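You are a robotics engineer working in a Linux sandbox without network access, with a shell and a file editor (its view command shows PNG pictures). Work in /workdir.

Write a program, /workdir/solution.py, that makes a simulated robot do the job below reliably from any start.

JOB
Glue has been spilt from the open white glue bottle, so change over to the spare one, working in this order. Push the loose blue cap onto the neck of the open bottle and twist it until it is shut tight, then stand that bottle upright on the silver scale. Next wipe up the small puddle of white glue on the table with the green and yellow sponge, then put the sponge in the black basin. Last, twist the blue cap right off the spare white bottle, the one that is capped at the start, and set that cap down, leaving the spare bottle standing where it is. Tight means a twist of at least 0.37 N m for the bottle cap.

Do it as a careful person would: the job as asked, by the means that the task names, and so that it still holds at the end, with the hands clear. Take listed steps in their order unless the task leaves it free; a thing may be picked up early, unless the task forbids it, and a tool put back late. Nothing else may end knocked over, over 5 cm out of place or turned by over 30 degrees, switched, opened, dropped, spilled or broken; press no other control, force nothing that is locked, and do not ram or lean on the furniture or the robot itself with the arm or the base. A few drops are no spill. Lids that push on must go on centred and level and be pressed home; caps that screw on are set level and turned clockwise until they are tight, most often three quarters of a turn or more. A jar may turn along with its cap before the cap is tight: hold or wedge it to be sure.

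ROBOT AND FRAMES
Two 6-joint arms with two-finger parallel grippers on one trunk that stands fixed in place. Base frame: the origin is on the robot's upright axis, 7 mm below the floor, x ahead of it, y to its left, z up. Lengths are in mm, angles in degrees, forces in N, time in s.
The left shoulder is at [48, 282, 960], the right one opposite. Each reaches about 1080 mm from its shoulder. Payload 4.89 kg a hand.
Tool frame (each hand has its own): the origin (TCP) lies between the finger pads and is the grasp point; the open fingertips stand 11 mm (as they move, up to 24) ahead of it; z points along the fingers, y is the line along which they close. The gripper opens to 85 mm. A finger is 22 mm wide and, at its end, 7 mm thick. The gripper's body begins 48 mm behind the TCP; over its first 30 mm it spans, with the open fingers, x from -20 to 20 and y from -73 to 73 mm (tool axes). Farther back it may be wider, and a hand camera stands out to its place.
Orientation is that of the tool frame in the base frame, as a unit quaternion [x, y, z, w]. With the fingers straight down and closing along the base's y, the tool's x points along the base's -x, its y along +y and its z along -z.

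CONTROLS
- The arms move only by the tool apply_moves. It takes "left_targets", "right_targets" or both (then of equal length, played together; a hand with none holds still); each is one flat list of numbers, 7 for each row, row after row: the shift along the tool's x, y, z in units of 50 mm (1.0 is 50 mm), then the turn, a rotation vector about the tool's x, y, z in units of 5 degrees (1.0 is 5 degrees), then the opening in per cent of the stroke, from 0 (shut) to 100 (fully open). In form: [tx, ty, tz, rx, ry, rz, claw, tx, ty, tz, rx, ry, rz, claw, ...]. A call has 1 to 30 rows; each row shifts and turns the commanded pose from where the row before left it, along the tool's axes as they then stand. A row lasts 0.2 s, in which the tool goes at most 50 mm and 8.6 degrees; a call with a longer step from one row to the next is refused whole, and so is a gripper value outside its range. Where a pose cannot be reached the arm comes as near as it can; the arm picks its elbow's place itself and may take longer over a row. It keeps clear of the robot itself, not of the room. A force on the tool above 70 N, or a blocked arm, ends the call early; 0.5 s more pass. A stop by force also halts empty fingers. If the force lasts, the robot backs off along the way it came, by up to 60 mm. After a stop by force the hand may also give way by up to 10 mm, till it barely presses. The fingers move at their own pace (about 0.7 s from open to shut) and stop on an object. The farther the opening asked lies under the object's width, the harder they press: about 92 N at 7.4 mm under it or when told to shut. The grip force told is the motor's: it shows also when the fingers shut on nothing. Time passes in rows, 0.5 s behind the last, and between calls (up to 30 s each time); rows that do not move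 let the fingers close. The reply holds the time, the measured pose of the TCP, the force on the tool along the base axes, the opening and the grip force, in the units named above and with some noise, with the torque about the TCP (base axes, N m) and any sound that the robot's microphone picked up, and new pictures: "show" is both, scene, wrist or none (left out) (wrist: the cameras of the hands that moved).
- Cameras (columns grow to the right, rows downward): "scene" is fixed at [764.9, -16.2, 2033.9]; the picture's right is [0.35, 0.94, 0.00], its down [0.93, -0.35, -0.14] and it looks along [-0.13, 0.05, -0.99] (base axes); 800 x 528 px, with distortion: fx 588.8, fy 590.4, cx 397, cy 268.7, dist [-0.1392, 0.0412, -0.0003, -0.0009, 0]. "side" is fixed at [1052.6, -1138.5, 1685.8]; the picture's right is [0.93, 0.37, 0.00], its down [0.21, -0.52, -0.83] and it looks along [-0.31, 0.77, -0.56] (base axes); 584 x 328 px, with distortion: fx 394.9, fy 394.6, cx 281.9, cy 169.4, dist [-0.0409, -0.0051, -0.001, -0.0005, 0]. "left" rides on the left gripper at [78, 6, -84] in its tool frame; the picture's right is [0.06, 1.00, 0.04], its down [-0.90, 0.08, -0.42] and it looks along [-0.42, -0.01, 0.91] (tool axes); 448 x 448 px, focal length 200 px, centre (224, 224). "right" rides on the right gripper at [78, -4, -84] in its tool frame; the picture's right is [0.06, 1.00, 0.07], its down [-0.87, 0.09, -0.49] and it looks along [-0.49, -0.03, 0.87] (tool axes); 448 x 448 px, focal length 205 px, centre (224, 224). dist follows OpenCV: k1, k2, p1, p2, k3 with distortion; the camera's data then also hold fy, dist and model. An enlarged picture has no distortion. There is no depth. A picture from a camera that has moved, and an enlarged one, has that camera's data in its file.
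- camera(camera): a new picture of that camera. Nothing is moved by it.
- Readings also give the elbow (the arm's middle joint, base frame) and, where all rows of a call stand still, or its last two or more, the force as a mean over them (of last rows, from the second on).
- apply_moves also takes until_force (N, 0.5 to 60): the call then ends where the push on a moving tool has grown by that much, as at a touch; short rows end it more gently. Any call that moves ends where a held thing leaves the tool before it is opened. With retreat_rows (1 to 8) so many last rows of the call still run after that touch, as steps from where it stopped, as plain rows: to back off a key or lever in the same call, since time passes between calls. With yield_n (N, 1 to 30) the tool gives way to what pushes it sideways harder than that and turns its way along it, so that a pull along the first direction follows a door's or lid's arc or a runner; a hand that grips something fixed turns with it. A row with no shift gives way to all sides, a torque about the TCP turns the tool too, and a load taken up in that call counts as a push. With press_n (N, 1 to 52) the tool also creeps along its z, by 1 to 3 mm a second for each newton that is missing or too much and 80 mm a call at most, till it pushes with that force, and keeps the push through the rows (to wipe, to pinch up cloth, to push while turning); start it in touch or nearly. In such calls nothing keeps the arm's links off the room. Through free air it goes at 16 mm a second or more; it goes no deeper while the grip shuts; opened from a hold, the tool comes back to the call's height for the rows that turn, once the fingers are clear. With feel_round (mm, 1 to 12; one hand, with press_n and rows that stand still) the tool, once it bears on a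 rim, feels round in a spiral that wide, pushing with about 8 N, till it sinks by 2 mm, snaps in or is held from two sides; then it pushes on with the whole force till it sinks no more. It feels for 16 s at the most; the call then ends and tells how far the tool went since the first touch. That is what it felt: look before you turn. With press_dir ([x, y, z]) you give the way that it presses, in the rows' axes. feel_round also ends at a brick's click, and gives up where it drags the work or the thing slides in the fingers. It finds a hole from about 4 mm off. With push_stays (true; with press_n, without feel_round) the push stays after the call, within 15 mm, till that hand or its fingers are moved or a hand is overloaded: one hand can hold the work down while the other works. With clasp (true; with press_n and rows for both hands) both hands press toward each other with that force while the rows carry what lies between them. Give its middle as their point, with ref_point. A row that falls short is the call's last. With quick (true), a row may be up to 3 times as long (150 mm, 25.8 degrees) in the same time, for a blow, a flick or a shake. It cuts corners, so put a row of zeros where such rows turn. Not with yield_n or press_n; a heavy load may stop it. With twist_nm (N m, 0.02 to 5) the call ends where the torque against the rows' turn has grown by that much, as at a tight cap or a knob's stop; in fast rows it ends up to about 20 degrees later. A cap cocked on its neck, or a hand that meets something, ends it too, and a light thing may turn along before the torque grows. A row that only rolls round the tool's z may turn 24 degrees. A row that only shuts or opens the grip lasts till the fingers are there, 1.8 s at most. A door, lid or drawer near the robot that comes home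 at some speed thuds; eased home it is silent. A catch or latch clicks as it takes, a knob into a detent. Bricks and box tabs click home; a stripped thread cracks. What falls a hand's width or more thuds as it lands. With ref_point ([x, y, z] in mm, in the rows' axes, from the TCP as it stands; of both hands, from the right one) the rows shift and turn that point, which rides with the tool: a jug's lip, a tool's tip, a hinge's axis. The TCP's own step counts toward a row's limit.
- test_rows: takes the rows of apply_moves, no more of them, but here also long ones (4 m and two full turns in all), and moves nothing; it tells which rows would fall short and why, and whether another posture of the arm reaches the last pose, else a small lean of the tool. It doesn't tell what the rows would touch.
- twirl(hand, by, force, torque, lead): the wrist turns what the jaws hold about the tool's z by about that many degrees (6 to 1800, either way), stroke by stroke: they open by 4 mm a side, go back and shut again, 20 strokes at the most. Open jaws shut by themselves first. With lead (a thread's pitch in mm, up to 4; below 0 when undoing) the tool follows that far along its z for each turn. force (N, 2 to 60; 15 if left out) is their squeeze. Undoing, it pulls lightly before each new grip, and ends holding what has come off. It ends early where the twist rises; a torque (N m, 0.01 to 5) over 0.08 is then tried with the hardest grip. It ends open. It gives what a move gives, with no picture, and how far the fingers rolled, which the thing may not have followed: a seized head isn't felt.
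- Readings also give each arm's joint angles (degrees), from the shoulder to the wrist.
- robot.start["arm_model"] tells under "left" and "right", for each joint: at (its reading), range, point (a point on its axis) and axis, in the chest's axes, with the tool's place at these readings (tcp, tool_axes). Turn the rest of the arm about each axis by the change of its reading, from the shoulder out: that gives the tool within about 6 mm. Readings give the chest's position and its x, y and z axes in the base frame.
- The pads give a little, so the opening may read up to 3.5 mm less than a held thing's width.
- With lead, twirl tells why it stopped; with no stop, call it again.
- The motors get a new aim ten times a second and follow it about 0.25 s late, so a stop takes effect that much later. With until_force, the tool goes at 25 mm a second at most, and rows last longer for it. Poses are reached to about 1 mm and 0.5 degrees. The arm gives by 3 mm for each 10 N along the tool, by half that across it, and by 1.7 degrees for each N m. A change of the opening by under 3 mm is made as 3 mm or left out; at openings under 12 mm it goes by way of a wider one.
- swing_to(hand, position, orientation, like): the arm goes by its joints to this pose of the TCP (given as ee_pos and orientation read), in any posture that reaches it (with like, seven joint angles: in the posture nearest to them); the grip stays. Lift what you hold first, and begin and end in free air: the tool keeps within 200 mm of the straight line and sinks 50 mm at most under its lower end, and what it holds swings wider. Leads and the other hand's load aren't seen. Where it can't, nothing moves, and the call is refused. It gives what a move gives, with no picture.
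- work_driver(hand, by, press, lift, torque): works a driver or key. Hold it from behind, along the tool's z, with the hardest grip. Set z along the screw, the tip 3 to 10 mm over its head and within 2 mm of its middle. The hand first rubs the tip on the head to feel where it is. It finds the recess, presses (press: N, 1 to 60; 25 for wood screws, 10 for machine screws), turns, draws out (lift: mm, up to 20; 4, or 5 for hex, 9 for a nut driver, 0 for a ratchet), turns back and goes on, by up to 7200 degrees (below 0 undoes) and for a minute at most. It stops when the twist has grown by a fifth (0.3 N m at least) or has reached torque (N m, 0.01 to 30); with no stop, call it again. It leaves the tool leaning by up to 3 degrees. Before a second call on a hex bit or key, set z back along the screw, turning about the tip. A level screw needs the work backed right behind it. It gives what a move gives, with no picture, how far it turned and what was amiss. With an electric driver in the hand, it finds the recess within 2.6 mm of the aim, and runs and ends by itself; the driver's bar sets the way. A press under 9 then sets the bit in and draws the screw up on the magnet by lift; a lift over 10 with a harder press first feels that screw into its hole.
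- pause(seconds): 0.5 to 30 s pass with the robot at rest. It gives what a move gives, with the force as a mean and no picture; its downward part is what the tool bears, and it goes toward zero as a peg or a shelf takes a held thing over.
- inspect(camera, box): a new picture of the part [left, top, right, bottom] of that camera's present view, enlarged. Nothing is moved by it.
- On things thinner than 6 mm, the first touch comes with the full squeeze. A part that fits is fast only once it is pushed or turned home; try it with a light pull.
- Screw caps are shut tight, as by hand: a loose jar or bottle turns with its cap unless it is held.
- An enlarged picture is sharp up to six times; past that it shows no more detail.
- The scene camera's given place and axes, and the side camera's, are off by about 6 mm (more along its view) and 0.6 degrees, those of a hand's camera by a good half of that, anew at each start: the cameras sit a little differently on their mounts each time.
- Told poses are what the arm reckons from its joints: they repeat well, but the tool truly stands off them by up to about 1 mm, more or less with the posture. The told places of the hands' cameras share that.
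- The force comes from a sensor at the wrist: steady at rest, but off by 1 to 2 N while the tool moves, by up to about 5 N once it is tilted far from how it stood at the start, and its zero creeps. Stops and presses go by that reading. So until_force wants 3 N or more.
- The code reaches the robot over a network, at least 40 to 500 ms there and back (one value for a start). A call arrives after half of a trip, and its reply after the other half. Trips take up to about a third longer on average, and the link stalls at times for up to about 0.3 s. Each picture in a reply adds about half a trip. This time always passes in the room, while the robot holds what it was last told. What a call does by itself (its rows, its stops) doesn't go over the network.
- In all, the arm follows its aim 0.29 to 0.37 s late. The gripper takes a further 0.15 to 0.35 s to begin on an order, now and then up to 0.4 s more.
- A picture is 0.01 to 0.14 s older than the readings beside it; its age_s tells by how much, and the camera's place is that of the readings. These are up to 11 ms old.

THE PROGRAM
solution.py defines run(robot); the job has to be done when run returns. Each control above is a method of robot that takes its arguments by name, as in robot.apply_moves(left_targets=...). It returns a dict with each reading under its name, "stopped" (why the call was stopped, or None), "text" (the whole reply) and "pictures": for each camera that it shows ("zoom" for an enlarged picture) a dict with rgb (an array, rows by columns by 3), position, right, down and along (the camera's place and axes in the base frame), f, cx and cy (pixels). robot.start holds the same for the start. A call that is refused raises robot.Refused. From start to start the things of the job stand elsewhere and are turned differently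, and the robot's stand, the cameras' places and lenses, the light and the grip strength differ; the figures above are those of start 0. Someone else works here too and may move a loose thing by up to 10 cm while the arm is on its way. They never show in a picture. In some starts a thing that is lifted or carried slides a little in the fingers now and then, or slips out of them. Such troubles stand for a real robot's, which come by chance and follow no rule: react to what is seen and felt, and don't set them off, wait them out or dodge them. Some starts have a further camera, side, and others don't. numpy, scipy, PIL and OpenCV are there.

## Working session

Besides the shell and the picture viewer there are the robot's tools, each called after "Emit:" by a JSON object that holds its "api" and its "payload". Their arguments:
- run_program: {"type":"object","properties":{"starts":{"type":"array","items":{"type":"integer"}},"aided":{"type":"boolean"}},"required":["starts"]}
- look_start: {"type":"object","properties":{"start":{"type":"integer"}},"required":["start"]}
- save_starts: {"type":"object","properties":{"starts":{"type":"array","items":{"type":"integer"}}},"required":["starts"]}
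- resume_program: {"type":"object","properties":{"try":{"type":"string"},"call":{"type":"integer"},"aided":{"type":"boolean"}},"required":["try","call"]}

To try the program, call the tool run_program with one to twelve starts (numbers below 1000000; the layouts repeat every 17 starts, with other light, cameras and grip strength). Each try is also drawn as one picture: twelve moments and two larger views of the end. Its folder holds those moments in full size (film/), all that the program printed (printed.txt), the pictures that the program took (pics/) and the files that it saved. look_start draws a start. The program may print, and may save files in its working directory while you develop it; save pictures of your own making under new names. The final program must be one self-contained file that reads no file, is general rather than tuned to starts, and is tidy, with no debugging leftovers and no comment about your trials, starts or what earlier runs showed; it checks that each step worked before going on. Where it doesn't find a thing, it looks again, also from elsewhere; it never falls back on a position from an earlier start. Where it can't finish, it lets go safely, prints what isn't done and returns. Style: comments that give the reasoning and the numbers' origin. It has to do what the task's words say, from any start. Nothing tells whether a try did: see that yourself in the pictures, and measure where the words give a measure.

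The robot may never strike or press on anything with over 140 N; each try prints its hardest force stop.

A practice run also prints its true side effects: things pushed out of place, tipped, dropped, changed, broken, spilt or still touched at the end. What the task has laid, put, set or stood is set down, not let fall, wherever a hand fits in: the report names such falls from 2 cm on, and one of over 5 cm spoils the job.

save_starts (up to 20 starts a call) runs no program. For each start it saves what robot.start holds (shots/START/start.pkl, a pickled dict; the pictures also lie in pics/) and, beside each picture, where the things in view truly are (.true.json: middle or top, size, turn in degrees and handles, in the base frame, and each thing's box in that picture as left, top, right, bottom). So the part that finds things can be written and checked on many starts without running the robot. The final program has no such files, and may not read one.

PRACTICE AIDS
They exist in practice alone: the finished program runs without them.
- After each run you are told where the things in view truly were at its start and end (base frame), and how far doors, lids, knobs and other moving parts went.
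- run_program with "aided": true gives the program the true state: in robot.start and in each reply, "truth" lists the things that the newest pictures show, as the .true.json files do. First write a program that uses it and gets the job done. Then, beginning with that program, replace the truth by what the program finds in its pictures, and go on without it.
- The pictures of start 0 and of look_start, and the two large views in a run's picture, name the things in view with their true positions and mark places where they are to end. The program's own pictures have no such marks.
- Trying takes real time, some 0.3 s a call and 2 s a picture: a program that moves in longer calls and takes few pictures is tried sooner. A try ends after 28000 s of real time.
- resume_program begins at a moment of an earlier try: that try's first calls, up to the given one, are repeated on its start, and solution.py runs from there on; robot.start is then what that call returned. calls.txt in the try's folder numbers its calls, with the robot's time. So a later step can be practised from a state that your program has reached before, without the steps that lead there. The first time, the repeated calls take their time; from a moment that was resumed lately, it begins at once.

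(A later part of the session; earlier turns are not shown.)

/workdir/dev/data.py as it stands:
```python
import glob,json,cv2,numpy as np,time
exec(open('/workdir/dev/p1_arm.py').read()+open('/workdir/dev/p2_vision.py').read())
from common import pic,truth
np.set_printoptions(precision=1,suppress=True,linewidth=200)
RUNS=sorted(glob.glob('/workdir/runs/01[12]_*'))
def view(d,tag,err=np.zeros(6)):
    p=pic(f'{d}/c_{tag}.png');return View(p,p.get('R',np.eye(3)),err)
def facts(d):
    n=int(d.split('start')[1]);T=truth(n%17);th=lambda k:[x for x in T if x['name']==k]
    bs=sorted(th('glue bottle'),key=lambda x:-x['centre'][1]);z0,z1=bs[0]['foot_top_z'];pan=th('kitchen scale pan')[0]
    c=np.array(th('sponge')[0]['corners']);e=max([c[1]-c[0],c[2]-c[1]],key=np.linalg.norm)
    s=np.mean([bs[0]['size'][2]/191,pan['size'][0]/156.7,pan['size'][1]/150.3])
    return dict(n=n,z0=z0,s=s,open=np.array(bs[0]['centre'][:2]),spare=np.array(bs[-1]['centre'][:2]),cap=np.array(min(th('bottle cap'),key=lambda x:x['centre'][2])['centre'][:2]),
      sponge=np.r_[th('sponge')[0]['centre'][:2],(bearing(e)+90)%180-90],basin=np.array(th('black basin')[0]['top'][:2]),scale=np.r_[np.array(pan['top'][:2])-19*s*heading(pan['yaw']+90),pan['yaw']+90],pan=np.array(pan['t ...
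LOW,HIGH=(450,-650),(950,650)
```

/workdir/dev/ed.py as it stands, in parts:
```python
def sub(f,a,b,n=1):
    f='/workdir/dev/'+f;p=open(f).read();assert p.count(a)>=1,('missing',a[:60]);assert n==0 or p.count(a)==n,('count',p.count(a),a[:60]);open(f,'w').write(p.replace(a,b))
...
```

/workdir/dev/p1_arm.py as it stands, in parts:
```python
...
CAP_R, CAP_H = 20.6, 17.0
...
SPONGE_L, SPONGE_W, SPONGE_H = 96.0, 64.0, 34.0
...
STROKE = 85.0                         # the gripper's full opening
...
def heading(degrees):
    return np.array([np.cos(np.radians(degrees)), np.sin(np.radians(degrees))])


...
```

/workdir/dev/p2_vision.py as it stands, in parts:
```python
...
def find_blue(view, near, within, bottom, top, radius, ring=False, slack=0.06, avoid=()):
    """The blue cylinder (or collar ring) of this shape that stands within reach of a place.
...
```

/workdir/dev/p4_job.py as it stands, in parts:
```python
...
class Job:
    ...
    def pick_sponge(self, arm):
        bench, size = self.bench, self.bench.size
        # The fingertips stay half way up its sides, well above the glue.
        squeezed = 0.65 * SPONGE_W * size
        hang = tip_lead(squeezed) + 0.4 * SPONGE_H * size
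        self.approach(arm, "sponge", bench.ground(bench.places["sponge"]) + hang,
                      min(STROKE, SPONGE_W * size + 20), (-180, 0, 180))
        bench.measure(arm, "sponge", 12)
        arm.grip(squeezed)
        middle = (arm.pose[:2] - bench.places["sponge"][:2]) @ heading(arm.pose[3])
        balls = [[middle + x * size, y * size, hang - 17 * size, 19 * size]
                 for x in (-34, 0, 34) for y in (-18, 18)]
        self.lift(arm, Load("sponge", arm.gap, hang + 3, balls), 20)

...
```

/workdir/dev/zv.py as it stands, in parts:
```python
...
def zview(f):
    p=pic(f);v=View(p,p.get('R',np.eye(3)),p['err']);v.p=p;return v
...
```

```bash
cd /workdir && cat dev/p2_vision.py
```

```text
# ---------------------------------------------------------------------------------------------
# Pictures

class Camera:
    """A pinhole camera, from the data that come with a picture."""

    def __init__(self, picture, tool_axes=np.eye(3), mount_error=np.zeros(6)):
        self.told_origin = np.array(picture["position"], float)
        self.told_axes = np.array([picture[k] for k in ("right", "down", "along")], float).T
        self.f, self.centre = picture["f"], np.array([picture["cx"], picture["cy"]]) - 0.5
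        self.tool_axes = tool_axes
        self.remount(mount_error)

    def remount(self, error):
        """Correct the told camera by a shift (mm) and a turn (degrees) along the tool's axes."""
        self.origin = self.told_origin + self.tool_axes @ error[:3]
        self.axes = turn(self.tool_axes @ np.radians(error[3:])) @ self.told_axes

    def pixels(self, points):
        local = (np.asarray(points, float) - self.origin) @ self.axes
        return self.centre + self.f * local[..., :2] / np.maximum(local[..., 2:], 1.0)

    def on_level(self, pixels, z):
        """Where the rays through these pixels cross the height z."""
        flat = (np.atleast_2d(pixels) - self.centre) / self.f
        rays = np.c_[flat, np.ones(len(flat))] @ self.axes.T
        return self.origin[:2] + rays[:, :2] * (z - self.origin[2]) / np.minimum(rays[:, 2:], -1e-3)


class View(Camera):
    """An undistorted picture with its camera. Colours are scaled so that white reads 1."""

    def __init__(self, picture, tool_axes=np.eye(3), mount_error=np.zeros(6)):
        super().__init__(picture, tool_axes, mount_error)
        rgb = cv2.GaussianBlur(np.asarray(picture["rgb"], np.float32), (0, 0), 0.7)
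        # The palest fifth of any view here is table or bottle; clipped pixels hide the cast.
        palest = rgb[rgb.min(2) >= np.percentile(rgb.min(2), 80)]
        unclipped = palest[palest.max(1) < 250]
        self.rgb = rgb / np.maximum(np.median(unclipped if len(unclipped) > 200 else palest, 0), 1)


class Plan:
    """A view redrawn as a map of the level z: rows run along x and columns along y."""

    def __init__(self, view, z, low, high, cell):
        self.low, self.cell = np.array(low, float), cell
        self.xy = np.stack(np.meshgrid(np.arange(low[0], high[0], cell),
                                       np.arange(low[1], high[1], cell), indexing="ij"), -1)
        uv = view.pixels(np.dstack([self.xy, np.full(self.xy.shape[:2], z)])).astype(np.float32)
        self.rgb = cv2.remap(view.rgb, uv, None, cv2.INTER_LINEAR, borderMode=cv2.BORDER_REPLICATE)
        self.seen = ((uv >= 0) & (uv <= np.array(view.rgb.shape[1::-1]) - 1)).all(2)
        self.grey = self.rgb.mean(2)

    def distance(self, place):
        return np.linalg.norm(self.xy - place[:2], axis=2)

    def ring_mean(self, values, inner, outer):
        """Mean of the values over a ring of these radii around each cell."""
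        n = int(outer / self.cell) + 1
        r = np.hypot(*np.mgrid[-n:n + 1, -n:n + 1]) * self.cell
        ring = ((r >= inner) & (r <= outer)).astype(np.float32)
        return cv2.filter2D(values.astype(np.float32), -1, ring / ring.sum())

    def peak(self, score):
        """Place and value of the highest score in sight."""
        score = np.where(self.seen, score, -np.inf)
        cell = np.unravel_index(np.argmax(score), score.shape)
        return self.xy[cell].astype(float), float(score[cell])


def blueness(rgb):
    """Near 0 on the table, about 0.4 on a cap, half that under glare; dark noise is damped."""
    r, g, b = np.moveaxis(rgb, -1, 0)
    # The second term drops the cartons' teal print, the third their magenta.
    return np.minimum.reduce([b - r, 3 * (b - g), 8 * (g - r) + 0.2]) / (b + r + 0.15)


def greenness(rgb):
    """About 0.25 on the sponge's scouring side and under 0.1 on the cartons' pale green."""
    r, g, b = np.moveaxis(rgb, -1, 0)
    return (g - np.maximum(r, b)) / (g + 0.15)


def blobs(mask, least):
    """Outlines (pixel lists) of the patches that cover at least so many pixels."""
    outlines = cv2.findContours(mask.astype(np.uint8), cv2.RETR_EXTERNAL, cv2.CHAIN_APPROX_NONE)[0]
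    return [o[:, 0].astype(np.float32) for o in outlines if cv2.contourArea(o) >= least]


def outer_edge(outline):
    """The points of an outline that lie on its convex hull: glare and fingers only dent it."""
    hull = cv2.convexHull(outline)
    some = outline[::max(1, len(outline) // 200)]
    return some[[cv2.pointPolygonTest(hull, (float(u), float(v)), True) < 1.2 for u, v in some]]


def cylinder_misses(view, edge, xy, bottom, top, radius):
    """By how much each edge pixel's ray misses grazing an upright cylinder."""
    a = view.on_level(edge, top) - xy
    d = view.on_level(edge, bottom) - xy - a
    t = np.clip(-(a * d).sum(1) / np.maximum((d * d).sum(1), 1e-9), 0, 1)
    return np.linalg.norm(a + t[:, None] * d, axis=1) - radius


def find_blue(view, near, within, bottom, top, radius, ring=False, slack=0.06, avoid=()):
    """The blue cylinder (or collar ring) of this shape that stands within reach of a place.

    Gives [x, y, radius] and its edge pixels, or None. slack is the share by which the radius may
    seem to differ, as it does when the height is only roughly known. avoid lists the places of
    other things that look the same.
    """
    px = view.f / (np.r_[near[:2], top] - view.origin).dot(view.axes[:, 2])
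    mask = (blueness(view.rgb) > 0.13).astype(np.uint8)
    # Close over the glints on a cap's ribs, about 2 mm wide.
    mask = cv2.morphologyEx(mask, cv2.MORPH_CLOSE, np.ones((int(px) * 2 + 1,) * 2, np.uint8))
    best = None
    for outline in blobs(mask, (0.15 if ring else 1.0) * (radius * px) ** 2):
        solid = cv2.contourArea(outline) / cv2.contourArea(cv2.convexHull(outline))
        edge = outer_edge(outline)
        guess = view.on_level(edge, (bottom + top) / 2).mean(0)
        if (apart(guess, near) > within + radius or len(edge) < 12 or (solid < 0.7 and not ring)
                or any(apart(guess, place) < 30 for place in avoid)):
            continue
        fit = least_squares(lambda v: cylinder_misses(view, edge, v[:2], bottom, top, v[2]),
                            np.r_[guess, radius], loss="soft_l1", f_scale=0.3)
        close = np.abs(fit.fun) < 0.6 + 1 / px
        spokes = view.on_level(edge[close], (bottom + top) / 2) - fit.x[:2]
        sectors = len(np.unique(np.arctan2(spokes[:, 1], spokes[:, 0]) // (np.pi / 9)))
        u, v = np.clip(view.pixels(np.r_[fit.x[:2], top]), 0, np.array(mask.shape[::-1]) - 1)
        off = abs(fit.x[2] / radius - 1)
        # The neck hides up to half of the collar; a cap shows nearly all of its 18 sectors.
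        if (close.mean() > 0.7 and sectors >= (7 if ring else 12) and off < slack + 0.6 / (radius * px)
                and bool(mask[int(v), int(u)]) != ring and apart(fit.x, near) <= within
                and (best is None or off < best[0])):
            best = off, fit.x, edge[close]
    return best and best[1:]


def calibrate(sightings, xy, bottom, top, radius, height_doubt):
    """Fit a hand camera's mounting error and a blue cylinder to views from several sides.

    Gives the error, the cylinder as [x, y, rise over the given height, size factor], and the
    typical miss in mm.
    """
    def misses(v):
        middle, half = (bottom + top) / 2 + v[8], (top - bottom) / 2 * v[9]
        parts = []
        for view, edge in sightings:
            view.remount(v[:6])
            parts.append(cylinder_misses(view, edge, v[6:8], middle - half, middle + half,
                                         radius * v[9]) / np.sqrt(len(edge)))
        return np.concatenate(parts)

    # An outline is good to about 0.1 mm; the mount is stated to be off by some 3 mm and 0.35
    # degrees, which settles what the views can't tell apart.
    doubt = np.array([3, 3, 3, 0.35, 0.35, 0.35])
    fit = least_squares(lambda v: np.r_[misses(v) / 0.1, v[:6] / doubt, v[8] / height_doubt],
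                        np.r_[np.zeros(6), xy, 0.0, 1.0], x_scale="jac")
    return fit.x[:6], fit.x[6:], np.linalg.norm(misses(fit.x)) / np.sqrt(len(sightings))


def find_table(views, low, high):
    """The height at which the views agree best on what lies flat on the table."""
    heights, costs = np.arange(620.0, 940.0, 5.0), []
    for z in heights:
        plans = [Plan(view, z, low, high, 5.0) for view in views]
        gaps = [np.minimum(np.abs(a.rgb - b.rgb).sum(2), 1.2)[a.seen & b.seen]
                for a, b in itertools.combinations(plans, 2)]
        costs.append(np.concatenate(gaps).mean())
    return float(heights[np.argmin(costs)])


def find_caps(views, z, size, low, high):
    """Places where several views agree on a cap-sized blue patch at the height z, the best first.

    The height tells the loose cap from one on a bottle, which look alike from above.
    """
    sightings = []
    for view in views:
        places = []
        for outline in blobs(blueness(view.rgb) > 0.1, 40):
            hull = cv2.convexHull(outline)
            middle, (a, b), _ = cv2.minAreaRect(hull)
            place = view.on_level(middle, z)[0]
            depth = (np.r_[place, z] - view.origin).dot(view.axes[:, 2])
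            radius = np.sqrt(cv2.contourArea(hull) / np.pi) * depth / view.f
            if (0.65 < radius / (CAP_R * size) < 1.5 and max(a, b) < 1.9 * min(a, b)
                    and cv2.contourArea(outline) > 0.7 * cv2.contourArea(hull)
                    and blueness(view.rgb[int(middle[1]), int(middle[0])]) > 0.05
                    and (place > low).all() and (place < high).all()):
                places.append(place)
        sightings.append(places)

    # Uncorrected cameras disagree by up to about 30 mm; a view that misses the cap counts as 40.
    def discord(place):
        return sum(min([40.0] + [apart(place, other) for other in places]) for places in sightings)

    caps = []
    for place in sorted(itertools.chain(*sightings), key=discord):
        if discord(place) < 40 * len(views) - 45 and all(apart(place, cap) > 40 for cap in caps):
            caps.append(place)
    return caps


def find_mouth(view, table, size, low, high):
    """An open bottle seen from above: a dark colourless disc in white surroundings."""
    plan = Plan(view, table + RIM_H * size, low, high, 1.5)
    palest, darkest = plan.rgb.max(2), plan.rgb.min(2)
    around = plan.ring_mean(np.minimum(darkest, 0.9), 23 * size, 30 * size)
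    place, score = plan.peak(around - plan.ring_mean(2 * palest - darkest, 0, 15 * size))
    return place if score > 0.25 else None


def find_sponge(view, top, size, near, within):
    """Middle and heading of the sponge's long side, from its green face at the height top."""
    best = None
    for outline in blobs(greenness(view.rgb) > 0.12, 100):
        flat = view.on_level(outline, top).astype(np.float32)
        middle, (a, b), angle = cv2.minAreaRect(flat)
        off = abs(max(a, b) / size / SPONGE_L - 1) + abs(min(a, b) / size / SPONGE_W - 1)
        if (off < 0.4 and cv2.contourArea(flat) > 0.65 * a * b and apart(middle, near) < within
                and (best is None or off < best[0])):
            best = off, np.r_[middle, (angle + (90 if b > a else 0) + 90) % 180 - 90]


def find_basin(view, table, size, low, high):
    """The basin's rim: dark all the way round inside, with the pale table outside."""
    plan = Plan(view, table + BASIN_H * size, np.array(low) - 200, np.array(high) + 200, 2.5)
    pale, r = np.clip(plan.grey, 0.12, 0.3), BASIN_R * size       # its shadow counts as pale
    place, score = plan.peak(plan.ring_mean(pale, r, r + 6) - plan.ring_mean(pale, r - 6, r)
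                             - plan.ring_mean(pale - 0.12, 0, r - 10) / 2)
    return place if score > 0.025 else None


def find_scale(view, table, size, low, high):
    """Middle of the scale and its heading, from the display toward the pan.

    Its mirror-like top shows anything from grey to white, so it is known by its outline and by
    the dark tare button in one corner.
    """
    plan = Plan(view, table + SCALE_H * size, low, high, 2.0)
    grey = np.log(plan.grey + 0.15)
    slope = np.dstack([ndimage.gaussian_filter(grey, 1.0, order) for order in ((1, 0), (0, 1))])
    dip = ndimage.grey_closing(grey, 13) - grey       # dark spots under 26 mm; the button has 20
    button = (plan.ring_mean(dip, 4 * size, 9 * size) - plan.ring_mean(dip, 12 * size, 16 * size)
              - 2 * plan.ring_mean(np.ptp(plan.rgb, axis=2), 0, 16 * size)) * plan.seen
    spots = np.argwhere((button == ndimage.maximum_filter(button, 9)) & (button > 0.05))
    # The four straight sides as seen from the button, which sits 92 mm before the middle and
    # 60 mm to its right; each may be met up to 4 mm to either side.
    t = np.linspace(-0.38, 0.38, 20)
    sides = np.array([np.c_[np.full(20, k), t] for k in (-0.5, 0.5)]
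                     + [np.c_[t, np.full(20, k)] for k in (-0.5, 0.5)]) * [SCALE_L, SCALE_W]
    normals, to_middle = np.array([[1.0, 0], [1, 0], [0, 1], [0, 1]]), np.array([92.0, 60.0])
    probes = (sides + to_middle) * size + np.arange(-4, 5, 2)[:, None, None, None] * normals[:, None]
    best = 0.65, None                                 # three sides of the four have to show
    for spot in sorted(spots, key=lambda cell: -button[tuple(cell)])[:25]:
        for angle in range(-180, 180, 2):
            r = np.array([heading(angle), heading(angle + 90)])
            cells = np.clip(np.rint(spot + probes @ r / plan.cell), 0, np.array(grey.shape) - 1)
            met = slope[cells[..., 0].astype(int), cells[..., 1].astype(int)] @ r.T
            across = np.abs(met * normals[:, None]).sum(-1) - np.abs(met * normals[:, None, ::-1]).sum(-1)
            score = np.sqrt(np.clip(across / 0.04, 0, 1)).mean(2).max(0).mean()
            score *= min(1.0, 0.7 + button[tuple(spot)])
            if score > best[0]:
                best = score, np.r_[plan.xy[tuple(spot)] + to_middle * size @ r, angle]
    return best[1]


def find_puddle(views, table, low, high):
    """White on white: a pale patch some 50 mm across whose rim is darker all the way round."""
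    total = 0.0
    for view in views:
        plan = Plan(view, table, low, high, 2.0)
        slope = np.dstack([ndimage.gaussian_filter(plan.grey, 0.7, o) for o in ((1, 0), (0, 1))])
        slope -= ndimage.gaussian_filter(slope, (4, 4, 0))        # soft shadows don't count
        closed = np.zeros_like(plan.grey)
        for angle in np.arange(16) * 22.5:
            spoke = np.zeros((41, 41), np.uint8)                  # from 12 to 40 mm out
            spoke[tuple(np.rint(20 + np.outer(heading(angle), np.arange(6, 21))).astype(int))] = 1
            drop = cv2.dilate((-slope @ heading(angle)).astype(np.float32), spoke, borderValue=0)
            closed += np.clip((drop - 0.008) / 0.016, 0, 1) / 16  # the table's grain is below this
        pale = (plan.grey > 0.6) & (np.ptp(plan.rgb, axis=2) < 0.2) & plan.seen
        closed *= ndimage.distance_transform_edt(pale) * plan.cell > 40
        total = total + ndimage.gaussian_filter(closed ** 2, 3) / len(views)
    plan.seen[:] = True
    place, score = plan.peak(total)
    return place if score > 0.3 else None


def bare_table(view, table, low, high):
    """A map, and for each of its cells how far the bare table reaches around it."""
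    plan = Plan(view, table, low, high, 2.0)
    # The cartons' white flaps have the table's colour but show by their edges.
    even = ndimage.gaussian_gradient_magnitude(plan.grey, 1.0) < 0.03
    bare = (plan.grey > 0.5) & (np.ptp(plan.rgb, axis=2) < 0.15) & even & plan.seen
    return plan, ndimage.distance_transform_edt(np.pad(bare, 1))[1:-1, 1:-1] * plan.cell


def find_glue(before, after, table, puddle):
    """Places where glue still shows around a wiped puddle, the largest first.

    Both views are from one standpoint, so the table's own scratches cancel. Under the old puddle
    they can't; there they are told from glue by being dark only, while glue gleams.
    """
    old, new = (Plan(view, table, puddle - 125, puddle + 125, 1.0) for view in (before, after))

    def relief(plan):
        return plan.grey / (cv2.medianBlur(np.clip(plan.grey * 170, 1, 255).astype(np.uint8), 21) / 170) - 1

    now, then = relief(new), relief(old)
    fresh = np.abs(now) - 1.3 * ndimage.maximum_filter(np.abs(then), 5)
    marks = np.where(new.distance(puddle) < 45, np.maximum(now, -now - 0.08), fresh) > 0.045
    # Leave out the edges of the hand and of other things, which are dark or coloured.
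    pale = np.minimum(old.rgb.min(2), new.rgb.min(2)) > 0.55
    marks &= ndimage.distance_transform_edt(pale & new.seen) > 12
    groups, count = ndimage.label(ndimage.binary_dilation(marks, iterations=5))
    spots = [new.xy[marks & (groups == i + 1)] for i in range(count)]
    return [spot.mean(0) for spot in sorted(spots, key=len, reverse=True) if len(spot) >= 8]
```

```bash
cd /workdir && cat dev/ed.py dev/mk.sh dev/p9_dev.py dev/sim.py dev/chk.py; python3 - <<'E'
import sys; sys.path.insert(0,'dev')
from ed import *
sub(J,"min(STROKE, SPONGE_W * size + 20), (-180, 0, 180))","min(STROKE, SPONGE_W * size + 20))")
E
dev/mk.sh; ls runs | tail -20
```

```text
def sub(f,a,b,n=1):
    f='/workdir/dev/'+f;p=open(f).read();assert p.count(a)>=1,('missing',a[:60]);assert n==0 or p.count(a)==n,('count',p.count(a),a[:60]);open(f,'w').write(p.replace(a,b))
def span(f,a,z,b):
    f='/workdir/dev/'+f;p=open(f).read();assert p.count(a)==1,('count',p.count(a),a[:60]);i=p.index(a);k=p.index(z,i+1) if z else len(p);open(f,'w').write(p[:i]+b+p[k:])
A,V,B,J='p1_arm.py','p2_vision.py','p3_bench.py','p4_job.py'
#!/bin/sh
# mk.sh [final]
cd /workdir/dev
if [ "$1" = final ]; then cat p1_arm.py p2_vision.py p3_bench.py p4_job.py > ../solution.py; else cat p1_arm.py p2_vision.py p3_bench.py p4_job.py p9_dev.py > ../solution.py; fi
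python3 -m py_compile ../solution.py && wc -l ../solution.py

# ---- dev tracing (not in the final file)
import time as _t, traceback as _tb, json as _json
np.set_printoptions(precision=1,suppress=True,linewidth=250)
_log=open('log.txt','w');_depth=[0];_st={'n':0,'pic':0}
def _f(x):
    if isinstance(x,Arm): return x.side[0].upper()
    if isinstance(x,Load): return f'{x.name} w{x.width:.1f} h{x.hang:.1f}'
    if isinstance(x,(float,np.floating)): return f'{x:.1f}'
    if isinstance(x,np.ndarray): return str(x) if x.size<9 else f'<{len(x)}>'
    if isinstance(x,(list,tuple)): return '('+','.join(_f(y) for y in x[:8])+')'
    if isinstance(x,Camera): return 'v'
    return str(x)
def LOG(*a): _log.write(' '*_depth[0]+' '.join(str(x) for x in a)+'\n');_log.flush()
def _wrap(cls,name,after=None):
    fn=getattr(cls,name) if cls else globals()[name]
    def w(*a,**k):
        LOG(f"[{_st['n']}]",name,*[_f(x) for x in a[1 if cls else 0:]],*[f'{q}={_f(v)}' for q,v in k.items()]);_depth[0]+=1
        try:
            r=fn(*a,**k)
            if r is not None: LOG('->',_f(r))
            if after: LOG('=',after(*a))
            return r
        except Exception as e: LOG('!!',repr(e));raise
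        finally: _depth[0]-=1
    if cls: setattr(cls,name,w)
    else: globals()[name]=w
_as=lambda a,*_:f"p{a.pose} F{a.reading('force')} Mz {a.reading('moment')[2]} gap {a.gap} ff {a.reading('finger_force')} t {a.readings['time_s']}"
for _n in 'grip touch_down screw weigh swing'.split(): _wrap(Arm,_n,_as)
for _n in 'travel plan_hold plan_landing sight'.split(): _wrap(Bench,_n)
for _n in 'survey gauge circle'.split(): _wrap(Bench,_n,lambda b,*_:f"z{b.table:.1f} s{b.size:.3f} "+' '.join(f'{k}{v}' for k,v in b.places.items())+f' {list(b.capped.values())} L{b.left.mount_error} R{b.right.mount_error} S{b.scene_error[:2]}')
for _n in [n for n in vars(Job) if not n.startswith('_') and n not in('cap_level','pan','check_load','wound','cap_load','bottle_load')]: _wrap(Job,_n)
_wrap(None,'find_glue')
_call=Arm.call
def _c(self,control,**k):
    r=_call(self,control,**k);_st['n']+=1
    ex=[l for l in r['text'].split('\n') if l and not l.startswith(('left_','right_','chest','time_s'))]
    if control=='inspect':
        p=r['pictures']['zoom'];tag=f"z{_st['n']:03d}_{k['camera']}";LOG('pic',tag)
        cv2.imwrite(tag+'.png',p['rgb'][...,::-1]);d={q:np.asarray(v).tolist() for q,v in p.items() if q!='rgb'}
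        b=_st['bench'];a={'left':b.left,'right':b.right}.get(k['camera'])
        d.update(table=b.table,size=b.size,err=(a.mount_error if a else b.scene_error).tolist(),places={q:np.asarray(v).tolist() for q,v in b.places.items()})
        if a: d.update(tcp=a.pose.tolist(),R=a.axes.tolist())
        _json.dump(d,open(tag+'.json','w'))
    else:
        ex=[l.split('; the commanded')[0] for l in ex if 'joints allow' not in l]
        if ex: LOG('  say:',' | '.join(ex)[:200])
    for t in r.get('truth') or []:
        if t['name'] in('glue bottle','bottle cap','sponge'):
            key=f"{t['name']} {t.get('centre')} {t.get('yaw')} {t.get('tilt')}"
            if key not in _st: _st[key]=1;LOG(f"   truth[{_st['n']}]",key)
    return r
Arm.call=_c
_bi=Bench.__init__
def _b(self,robot): _st['bench']=self;_bi(self,robot)
Bench.__init__=_b
_run=run
def run(robot):
    try: _run(robot)
    except Exception: print(_tb.format_exc()[-900:])
    print('t',_st['bench'].left.readings['time_s'],'calls',_st['n'],'cpu %.0f'%_t.process_time())
# offline Bench from a saved start
import sys,pickle,numpy as np
sys.path.insert(0,'/workdir/dev')
from data import facts
exec(''.join(open('/workdir/dev/'+f).read() for f in('p1_arm.py','p2_vision.py','p3_bench.py','p4_job.py')))
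class R:
    def __init__(s,n): s.start=pickle.load(open(f'/workdir/shots/{n}/start.pkl','rb'))
def job(n):
    j=Job(R(n));b=j.bench;F=facts(f'start{n}');b.table,b.size=F['z0'],F['s']
    b.places={'used bottle':F['open'],'spare bottle':F['spare'],**{k:F[k] for k in('cap','sponge','basin','scale')}}
    for a in b.arms: put(a,pose([480,a.sign*300],1200,-a.sign*25,25))
    return j,b
def put(a,p):
    q=a.solve(p,a.FLIPPED if p[4]<-60 else a.UPRIGHT);a.readings.update({a.side+'_joint angles':q,a.side+'_ee_pos':p[:3],a.side+'_orientation':Rotation.from_matrix(axes(p)).as_quat()})
# per run: largest distance of each thing on the map from its layout place before it is handled; tightening; grips
import sys,re,glob,numpy as np
sys.path.insert(0,'/workdir/dev')
from data import facts
for d in sys.argv[1:]:
    F=facts(d);T=open(d+'/log.txt').read();out=[]
    for nm,k,end in(('used bottle','open','] lift L used'),('spare bottle','spare','@@'),('cap','cap','] lift L cap'),('sponge','sponge','] lift R sponge'),('scale','scale','@@'),('basin','basin','@@')):
        t=T.split(end)[0];t=t[t.find('] plan_landing'):]
        P=[np.array(m.split()[:2],float) for m in re.findall(r' '+nm+r'\[([^\]]*)\]',t)]
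        out.append(f"{k} {max([np.linalg.norm(p-F[k][:2]) for p in P] or [-1]):3.0f}")
    m=re.findall(r'= z([\d.]+) s([\d.]+)',T)
    t=T.split('] tighten')[-1].split('release_bottle')[0];P=re.findall(r'= p\[([^\]]*)\].*?Mz (\S+) gap \S+ ff (\S+)',t)
    y0=re.findall(r'= p\[([^\]]*)\]',T.rsplit('] tighten',1)[0])
    s=f"turn {float(y0[-1].split()[3])-float(P[-1][0].split()[3]):.0f} Mz {max(float(p[1]) for p in P):.2f} n{len(P)} ff {P[0][2]}" if '] tighten' in T else ''
    print(d.split('/')[-1],f"dz {float(m[-1][0])-F['z0']:4.1f} ds {float(m[-1][1])/F['s']:.3f}",*out,s,'wipes',T.count('] wipe R'),'last',(re.findall(r'find_glue.*\n *(?:-> (.*))?',T) or ['?'])[-1][:30],*set(re.findall(r'say:.*?((?:sound|heard|microphone)[^|\n]*)',T)))
1511 ../solution.py
016_start0
017_start8
018_start35
018_start36
018_start37
018_start39
018_start40
018_start41
018_start43
018_start44
018_start45
018_start46
019_start35
019_start41
019_start47
019_start48
019_start50
019_start55
019_start59
019_start66
```

```bash
cd /workdir && cat runs/019_start59/printed.txt; grep -n "feel_round" runs/019_start59/log.txt | cut -c1-400; 
```

```text
Done: find the things
Trying to cap the open bottle: the cap would not go onto the neck
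Done: cap the open bottle
Done: stand it on the scale
Traceback (most recent call last):
  File "solution.py", line 1509, in run
    try: _run(robot)
         ~~~~^^^^^^^
  File "solution.py", line 1442, in run
    step()
    ~~~~^^
  File "solution.py", line 1470, in w
    r=fn(*a,**k)
  File "solution.py", line 1361, in wipe_up
    self.pick_sponge(arm)
    ~~~~~~~~~~~~~~~~^^^^^
  File "solution.py", line 1470, in w
    r=fn(*a,**k)
  File "solution.py", line 1318, in pick_sponge
    self.approach(arm, "sponge", bench.ground(bench.places["sponge"]) + hang,
    ~~~~~~~~~~~~~^^^^^^^^^^^^^^^^^^^^^^^^^^^^^^^^^^^^^^^^^^^^^^^^^^^^^^^^^^^^
  File "solution.py", line 1470, in w
    r=fn(*a,**k)
TypeError: Job.approach() takes 5 positional arguments but 6 were given

t 307.3 calls 154 cpu 8
```

```bash
cd /workdir && grep -n "seat_cap" runs/019_start59/log.txt; awk '/\] pick_cap/{f=1} f{print} /\] tighten/{exit}' runs/019_start59/log.txt | cut -c1-220 | head -190
```

```text
132: [66] seat_cap L used bottle
252: [110] seat_cap L used bottle
 [44] pick_cap L
  [44] approach L cap 840.7 59.4
   [44] travel L [ 643.5  236.9 1080.   -17.4    0. ]
   [45] sight L cap 20
    pic z046_left
    -> [640.6 238. ]
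   [46] grip 59.4
    = p[ 643.4  237.2 1080.3  -17.4    0.3] F[ 0.5 -0.3 -0.4] Mz 0.0 gap 59.2 ff 0.1 t 82.9
   [47] travel L [640.6 238.  885.7 -17.4   0. ] (cap)
   [48] sight L cap 20
    pic z049_left
    -> [638.  238.1]
   [50] touch_down 840.7 force=6 speed=25
    -> False
    = p[638.6 238.1 840.7 -17.4   0.2] F[0.7 0.1 0.6] Mz 0.01 gap 59.2 ff 0.2 t 88.6
  [51] sight L cap 20
   pic z052_left
   -> [636.2 238.3]
  [52] grip_cap L cap
   [52] grip 0
       truth[53] bottle cap [640.0, 238.0, 824.0] -112.0 0
    = p[638.7 238.1 841.  -17.4   0.2] F[0.7 0.3 0.4] Mz 0.01 gap 42.0 ff 69.7 t 91.1
  [53] lift L cap w42.0 h25.5 30
      truth[54] bottle cap [640.0, 238.0, 854.0] -112.0 0
   [54] holds L
    -> True
 [54] hold_bottle L used bottle 1
  [54] travel L [ 757.5   46.  1085.   144.5    0. ]
      truth[55] bottle cap [733.0, 87.0, 1055.0] 13.0 0
      truth[56] bottle cap [757.0, 48.0, 1057.0] 46.0 0
  [56] holds L
   -> True
  [56] sight L used bottle 20
   pic z057_left
   -> [757.8  46. ]
  [57] plan_hold R used bottle [757.8  46. ]
   -> [757.8  46.  913.2 170.  -82. ]
  [57] grip 85.0
   = p[ 540.2 -219.7 1160.2  205.   -82. ] F[-3.7 -1.7  1.8] Mz 0.01 gap 85.3 ff 0.1 t 102.9
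  [58] travel R [649.5  65.1 913.2 170.  -82. ]
  [59] sight L used bottle 20
   pic z060_left
   -> [757.8  46. ]
  [61] sight L used bottle 20
   pic z062_left
   -> [757.7  46. ]
  [63] sight L used bottle 20
   pic z064_left
   -> [757.7  46. ]
  [64] grip 67.2
      truth[65] glue bottle [758.0, 46.0, 910.0] -97.0 0
   = p[754.6  46.6 914.  170.3 -82.1] F[-5.3 -0.1  3.7] Mz 0.12 gap 73.6 ff 40.6 t 112.2
  [65] sight L used bottle 20
   pic z066_left
   -> [758.4  45.6]
 [66] seat_cap L used bottle
  pic z067_left
     truth[68] bottle cap [757.0, 46.0, 1016.0] 46.0 0
  [68] holds L
   -> True
  [68] touch_down 1007.6 force=5
     say: stopped in row 4 (left hand): the force on the tool changed by as much as was asked
      truth[69] bottle cap [757.0, 46.0, 1013.0] 46.0 1
   -> True
   = p[ 758.    45.3 1041.1  144.6    0.2] F[ 1.  -0.4  1.7] Mz 0.02 gap 41.6 ff 67.4 t 115.6
    say: the left tool went since the first touch: [1.7, 0.3, -10.0] | stopped in row 3 (left hand): it sank and bears again, or is held from two sides
     truth[70] glue bottle [758.0, 46.0, 910.0] -96.0 0
     truth[70] bottle cap [758.0, 46.0, 1003.0] 45.0 0
    say: the left tool went since the first touch: [-1.5, 0.6, 0.0]
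     truth[71] bottle cap [757.0, 47.0, 1003.0] 45.0 0
    say: the left tool went since the first touch: [0.9, 0.6, 0.1]
     truth[72] bottle cap [757.0, 47.0, 1003.0] 46.0 1
     truth[73] glue bottle [758.0, 45.0, 910.0] -96.0 0
     truth[73] bottle cap [758.0, 48.0, 1039.0] 46.0 0
  !! Trouble('the cap would not go onto the neck')
 !! Trouble('the cap would not go onto the neck')
[73] recover
 [73] holds R
  -> False
 [73] release_bottle R
  [73] grip 85.0
   = p[754.8  46.5 913.3 170.4 -82.1] F[-3.4 -0.2  1.8] Mz 0.12 gap 84.8 ff 0.2 t 157.7
  [75] travel R [ 540. -220. 1160.  205.  -82.]
      truth[76] bottle cap [758.0, 47.0, 1039.0] 46.0 0
  [76] swing [ 490. -300. 1230.   20.   33.] (10,0,0,85,85,90,10)
   = p[ 490.1 -300.4 1230.4   20.    33. ] F[-1.  -1.4  0. ] Mz 0.09 gap 84.8 ff 0.1 t 167.1
 [77] holds L
  -> True
 [77] put_aside L
  [77] plan_landing L [ 759.1   46.7 1066.8  145.2   -0.3] 42 25.5 62.0
   -> [722.  134.  841.  -23.4   0. ]
  [77] carry L [722.  134.  841.  -23.4   0. ] -23.4
   [77] travel L [722.  134.  859.  -23.4   0. ] low=True
       truth[78] bottle cap [634.0, 167.0, 847.0] -109.0 0
       truth[79] bottle cap [723.0, 133.0, 831.0] -122.0 0
   [79] holds L
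    -> True
  [79] set_down L
   [79] touch_down 829.0
      say: stopped in row 6 (left hand): the force on the tool changed by as much as was asked
       truth[80] bottle cap [723.0, 133.0, 824.0] -122.0 0
    -> True
    = p[721.8 133.9 851.8 -23.   -0.2] F[1.  0.  1.2] Mz 0.02 gap 41.6 ff 66.8 t 178.5
   [80] grip 62.0
    = p[721.8 133.9 851.8 -23.   -0.2] F[1.  0.6 0.3] Mz 0.02 gap 62.0 ff 0.1 t 180.1
[82] shut_bottle
 [82] survey used bottle
  [82] travel L [ 490.  300. 1230.  -20.   33.]
  pic z084_scene
  pic z085_left
  pic z086_right
  [86] sight None basin 40
   pic z087_scene
   -> [ 662.5 -390. ]
  = z815.5 s0.977 scale[732.5 394.3 -20. ] basin[ 662.5 -390. ] sponge[605.6 -75.4  83.8] cap[725.8 132.1] spare bottle[746.6 -66.3] used bottle[757.5  46. ] puddle[650.  52.] [False, True] L[ 3.9  1.8  5.7 -0.1 -0.2  0.
 [87] can_work L used bottle [757.5  46. ]
  [87] plan_hold R used bottle [757.5  46. ]
   -> [757.5  46.  913.2 170.  -82. ]
  -> True
 [87] swing [ 540. -220. 1160.  205.  -82.] (5,-5,0,110,5,-75,0)
  = p[ 539.8 -219.7 1159.7  204.9  -82. ] F[-3.9 -1.7  1.8] Mz 0.03 gap 84.8 ff 0.0 t 190.8
 [88] pick_cap L
  [88] approach L cap 840.7 59.4
   [88] travel L [ 725.8  132.1 1080.   -23.4    0. ]
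   [89] sight L cap 20
    pic z090_left
    -> [723.8 134.1]
   [90] grip 59.4
    = p[ 725.   132.1 1081.   -23.5    0.1] F[ 0.9  0.2 -0.5] Mz 0.0 gap 59.2 ff 0.0 t 196.1
   [91] travel L [723.8 134.1 885.7 -23.3   0. ] (cap)
   [92] sight L cap 20
    pic z093_left
    -> [721.  134.2]
   [94] touch_down 840.7 force=6 speed=25
    -> False
    = p[721.3 133.9 840.9 -23.    0.1] F[0.2 0.1 0.1] Mz 0.03 gap 59.2 ff 0.1 t 201.7
  [95] sight L cap 20
   pic z096_left
   -> [719.3 134.7]
  [96] grip_cap L cap
   [96] grip 0
    = p[721.3 133.8 841.1 -23.    0.1] F[ 0.3 -0.2  0.2] Mz 0.03 gap 41.6 ff 70.1 t 204.2
  [97] lift L cap w41.6 h25.6 30
      truth[98] bottle cap [723.0, 133.0, 854.0] -122.0 0
   [98] holds L
    -> True
 [98] hold_bottle L used bottle 1
  [98] travel L [ 757.5   46.  1085.   144.5    0. ]
      truth[99] bottle cap [750.0, 68.0, 1065.0] 6.0 0
      truth[100] bottle cap [757.0, 47.0, 1068.0] 45.0 0
  [100] holds L
   -> True
  [100] sight L used bottle 20
   pic z101_left
   -> [758.1  45.3]
  [101] plan_hold R used bottle [758.1  45.3]
   -> [758.1  45.3 913.2 170.  -82. ]
  [101] grip 85.0
   = p[ 539.8 -219.7 1159.9  204.9  -82. ] F[-3.5 -1.6  1.5] Mz 0.02 gap 84.8 ff 0.1 t 216.2
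  [102] travel R [649.8  64.4 913.2 170.  -82. ]
  [103] sight L used bottle 20
   pic z104_left
   -> [758.1  45.3]
  [105] sight L used bottle 20
   pic z106_left
   -> [758.1  45.2]
  [107] sight L used bottle 20
   pic z108_left
   -> [758.1  45.2]
  [108] grip 67.2
      truth[109] glue bottle [758.0, 45.0, 910.0] -97.0 0
   = p[755.3  45.5 913.4 169.7 -82. ] F[-4.4 -0.2  1.5] Mz 0.07 gap 73.2 ff 41.2 t 226.2
  [109] sight L used bottle 20
   pic z110_left
   -> [758.9  44.5]
 [110] seat_cap L used bottle
  pic z111_left
     truth[112] bottle cap [755.0, 47.0, 1026.0] 45.0 0
  [112] holds L
   -> True
  [112] touch_down 1007.7 force=5
     say: stopped in row 8 (left hand): the force on the tool changed by as much as was asked
      truth[113] bottle cap [755.0, 46.0, 1013.0] 45.0 0
   -> True
   = p[ 756.9   45.6 1030.4  144.3   -0.1] F[0.4 0.5 0.5] Mz 0.03 gap 41.6 ff 69.1 t 230.4
    say: the left tool went since the first touch: [3.0, -2.3, -9.9] | stopped in row 3 (left hand): it sank and bears again, or is held from two sides
     truth[114] glue bottle [758.0, 44.0, 910.0] -97.0 0
     truth[114] bottle cap [758.0, 44.0, 1003.0] 45.0 0
 [114] tighten L
```

```bash
cd /workdir && cat dev/data.py | head -60; cat dev/zv.py; cat > /tmp/st.py <<'E'
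import sys,re,glob,numpy as np
sys.path.insert(0,'/workdir/dev')
from data import facts
np.set_printoptions(precision=1,suppress=True)
for d in sys.argv[1:]:
    F=facts(d);T=open(d+'/log.txt').read()
    if '] pick_cap' not in T: continue
    t=T.split('] pick_cap')[1].split('] hold_bottle')[0]
    P=[np.array(m.split(),float) for m in re.findall(r'pic z\d+_left\n *-> \[([^\]]*)\]',t)]
    tr=re.findall(r'bottle cap \[([^\]]*)\]',t)
    m=re.findall(r'= z([\d.]+) s([\d.]+).* L\[([^\]]*)\]',T.split('] pick_cap')[0])[-1]
    y=re.findall(r'= p\[([^\]]*)\]',t)
    if len(P)<3: continue
    yaw=np.radians(float(y[-1].split()[3]));h=np.array([np.cos(yaw),np.sin(yaw)]);n=np.array([-h[1],h[0]])
    print(d[-11:],f"dz {float(m[0])-F['z0']:4.1f} ds {float(m[1])/F['s']:.3f}",np.array([(p-F['cap'][:2])@h for p in P[:3]]),np.array([(p-F['cap'][:2])@n for p in P[:3]]),m[2],re.findall(r'first touch: (\[[^\]]*\])',T)[:1])
E
python3 /tmp/st.py runs/018_* runs/019_*
```

```text
import glob,json,cv2,numpy as np,time
exec(open('/workdir/dev/p1_arm.py').read()+open('/workdir/dev/p2_vision.py').read())
from common import pic,truth
np.set_printoptions(precision=1,suppress=True,linewidth=200)
RUNS=sorted(glob.glob('/workdir/runs/01[12]_*'))
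def view(d,tag,err=np.zeros(6)):
    p=pic(f'{d}/c_{tag}.png');return View(p,p.get('R',np.eye(3)),err)
def facts(d):
    n=int(d.split('start')[1]);T=truth(n%17);th=lambda k:[x for x in T if x['name']==k]
    bs=sorted(th('glue bottle'),key=lambda x:-x['centre'][1]);z0,z1=bs[0]['foot_top_z'];pan=th('kitchen scale pan')[0]
    c=np.array(th('sponge')[0]['corners']);e=max([c[1]-c[0],c[2]-c[1]],key=np.linalg.norm)
    s=np.mean([bs[0]['size'][2]/191,pan['size'][0]/156.7,pan['size'][1]/150.3])
    return dict(n=n,z0=z0,s=s,open=np.array(bs[0]['centre'][:2]),spare=np.array(bs[-1]['centre'][:2]),cap=np.array(min(th('bottle cap'),key=lambda x:x['centre'][2])['centre'][:2]),
      sponge=np.r_[th('sponge')[0]['centre'][:2],(bearing(e)+90)%180-90],basin=np.array(th('black basin')[0]['top'][:2]),scale=np.r_[np.array(pan['top'][:2])-19*s*heading(pan['yaw']+90),pan['yaw']+90],pan=np.array(pan['top']))
LOW,HIGH=(450,-650),(950,650)
from data import *
def zview(f):
    p=pic(f);v=View(p,p.get('R',np.eye(3)),p['err']);v.p=p;return v
def scenes(pat,skip=2):
    for d in sorted(glob.glob(pat)):
        for f in sorted(glob.glob(d+'/z*_scene.png'))[skip:]:
            v=zview(f)
            if v.f<900: yield d,f,v
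018_start35 dz  0.1 ds 1.012 [-0.   0.8  1.1] [ 0.9 -0.  -0.2]  0.1 -0.7 -1.   0.1 -0.3  0.2 []
018_start36 dz  0.7 ds 0.988 [ 0.1 -1.5 -3.1] [1.7 0.7 0.5]  1.7 -3.8  6.6  0.  -0.  -0.1 ['[1.7, -2.4, -8.8]']
018_start37 dz  0.4 ds 0.988 [ 0.2 -1.9 -3.2] [0.5 0.5 0.5]  2.7  0.3  0.1 -0.1 -0.  -0.  ['[2.2, -0.9, -8.9]']
018_start39 dz  0.6 ds 0.999 [ 0.4 -0.4 -0.6] [-0.1  0.7  0.6] -1.9 -4.1 -0.2 -0.1 -0.3 -0.3 ['[0.9, 0.1, 0.0]']
018_start40 dz -0.1 ds 0.994 [-1.  -1.6 -2.5] [ 0.5 -0.  -0.4] -2.5 -2.8  4.8  0.1 -0.   0.  []
018_start41 dz -0.3 ds 0.995 [0.5 0.5 0.6] [ 0.1 -0.9 -1.8] -3.6  2.1  7.1  0.  -0.3  0.1 ['[1.4, -1.5, -9.8]']
018_start43 dz -0.4 ds 0.998 [-1.3 -0.1 -0.3] [-0.1 -0.5 -0.4]  0.8  1.9 -3.2 -0.1  0.   0.1 []
018_start44 dz  0.1 ds 0.990 [ 1.2 -0.8 -1.9] [0.7 0.5 0.3] -2.1  1.1  7.5 -0.1 -0.1 -0.1 ['[2.4, -0.9, -8.8]']
018_start45 dz  0.8 ds 0.993 [ 0.5 -1.3 -2.3] [2.2 0.8 0.2] -0.3  2.6  6.4 -0.3 -0.1 -0.3 ['[2.2, -1.3, -9.9]']
018_start46 dz  0.6 ds 0.990 [ 1.5 -1.  -2.3] [ 0.6  0.3 -0.1]  3.3 -2.3  1.  -0.3 -0.1 -0.3 ['[1.7, -0.6, -9.6]']
019_start35 dz  0.3 ds 1.003 [0.2 0.3 0.3] [0.7 0.3 0.1] -0.8 -0.5  1.4  0.2 -0.2  0.2 []
019_start41 dz  0.0 ds 0.995 [-0.  -0.9 -1.9] [-0.7 -1.1 -0.9] -3.8  1.9  6.8  0.  -0.2  0.1 ['[2.0, -0.3, -9.5]']
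019_start48 dz  0.7 ds 0.987 [ 0.6 -1.8 -3.4] [-0.5  0.8  0.8] -4.7  1.4 10.5  0.   0.   0.  ['[2.8, -2.7, -10.0]']
019_start50 dz  0.1 ds 0.996 [ 0.3 -0.3 -0.9] [-0.1 -0.4 -0.9]  0.2 -2.   1.4  0.1 -0.1  0.  ['[0.8, -0.4, -9.0]']
019_start55 dz  0.4 ds 0.985 [ 0.9 -1.5 -3.4] [-0.2 -0.1  0.3] -2.9 -1.   9.   0.   0.2  0.1 ['[4.6, -2.5, -10.1]']
019_start59 dz  0.5 ds 0.987 [ 0.3 -2.2 -4. ] [1.1 0.5 0.1]  3.9  1.8  5.7 -0.1 -0.2  0.2 ['[1.7, 0.3, -10.0]']
019_start66 dz  0.3 ds 1.000 [-0.1 -0.8 -0.6] [0.5 0.3 0.3] -1.2 -0.5  2.4  0.2 -0.2  0.2 []
```

```bash
cd /workdir && cat > /tmp/st2.py <<'E'
import sys,re,glob,numpy as np
sys.path.insert(0,'/workdir/dev')
from zv import *
def inhand(v,hang):
    p=v.p;tcp=np.array(p['tcp']);s=p['size'];b=tcp[2]-hang
    f=find_blue(v,tcp,25,b,b+CAP_H*s,CAP_R*s,slack=0.2)
    if not f: return None
    k=CAP_R*s/f[0][2];m=v.origin+(np.r_[f[0][:2],b+CAP_H*s/2]-v.origin)*k
    return np.array([(f[0][:2]-tcp[:2])@heading(tcp[3]),(m[:2]-tcp[:2])@heading(tcp[3]),(m[:2]-tcp[:2])@heading(tcp[3]+90),m[2]-b-CAP_H*s/2])
for d in sys.argv[1:]:
    F=facts(d);T=open(d+'/log.txt').read()
    if '] seat_cap' not in T: continue
    a=re.findall(r'pic (z\d+_left)',T.split('] pick_cap')[1].split('] hold_bottle')[0])[2]
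    b=re.findall(r'pic (z\d+_left)',T.split('] seat_cap')[1])[0]
    hang=float(re.findall(r'lift L cap w\S+ h(\S+)',T)[0])
    va,vb=zview(f'{d}/{a}.png'),zview(f'{d}/{b}.png')
    tcp=np.array(va.p['tcp'])
    w=re.findall(r'first touch: \[([^\]]*)\]',T)[:1];yb=vb.p['tcp'][3]
    w=[np.array(x.split(','),float)[:2]@np.array([heading(yb),heading(yb+90)]).T for x in w]
    print(d[-11:],f"ds {va.p['size']/F['s']:.3f} true {(F['cap']-tcp[:2])@heading(tcp[3]):4.1f}",inhand(va,hang),inhand(vb,hang),w)
E
python3 /tmp/st2.py runs/018_* runs/019_*
```

```text
018_start35 ds 1.012 true -1.4 [-0.5 -0.8 -0.   0.4] [ 0.1 -1.5  0.2  2.1] []
018_start36 ds 0.987 true  1.7 [-1.1  1.2 -0.5 -2.8] [-1.4  0.2  0.2 -2. ] [array([-2.6,  1.3])]
018_start37 ds 0.988 true  2.1 [-1.   1.  -0.3 -2.7] [-0.6  0.3  0.4 -1.2] [array([-2.4, -0.4])]
018_start39 ds 1.000 true  0.7 [ 0.3  0.3 -0.  -0.1] [ 0.6 -0.1  0.6  0.9] [array([-0.8, -0.5])]
018_start40 ds 0.995 true  0.6 [-1.7  0.8  1.  -3. ] [-1.4  0.2  0.4 -1.9] []
018_start41 ds 0.994 true  0.2 [-1.4 -0.1 -1.  -1.6] [-1.3 -0.9  0.2 -0.5] [array([-2. ,  0.5])]
018_start43 ds 0.998 true  0.5 [ 0.5  1.6 -0.1 -1.3] [ 0.7  0.8 -0.1 -0.1] []
018_start44 ds 0.990 true  1.1 [-0.7  1.4 -0.4 -2.8] [-0.5  0.8  0.4 -1.7] [array([-2.6, -0.2])]
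018_start45 ds 0.993 true  1.0 [-1.2  1.9 -0.1 -3.8] [-1.7  0.9 -0.2 -3.2] [array([-2.6,  0.2])]
018_start46 ds 0.990 true  0.7 [-1.5  1.7 -0.3 -4.1] [-1.2  0.4 -0.1 -2. ] [array([-1.8, -0.4])]
019_start35 ds 1.003 true -1.0 [-0.6  0.2 -0.5 -1.1] [-0.4 -0.5  0.   0.2] []
019_start41 ds 0.995 true  0.9 [-0.9  0.5  0.2 -1.6] [-1.  -0.6  0.2 -0.6] [array([-1.9, -0.8])]
019_start48 ds 0.987 true  1.0 [-2.3  1.9 -1.3 -5.2] [-2.2  1.3  0.2 -4.3] [array([-3.8,  0.9])]
019_start50 ds 0.996 true  0.1 [-0.5 -0.2 -0.6 -0.4] [-0.6 -0.3 -0.  -0.3] [array([-0.9,  0. ])]
019_start55 ds 0.985 true  1.7 [-1.7  2.8  0.5 -5.6] [-1.3  2.3 -0.1 -4.4] [array([-5.1,  1. ])]
019_start59 ds 0.987 true  1.7 [-2.1  1.9 -0.3 -4.5] [-10.8   2.6   0.2 -16.6] [array([-1.2, -1.2])]
019_start66 ds 1.000 true  0.5 [-0.   0.9 -0.2 -1.1] [-0.6 -0.8  0.   0.2] []
```

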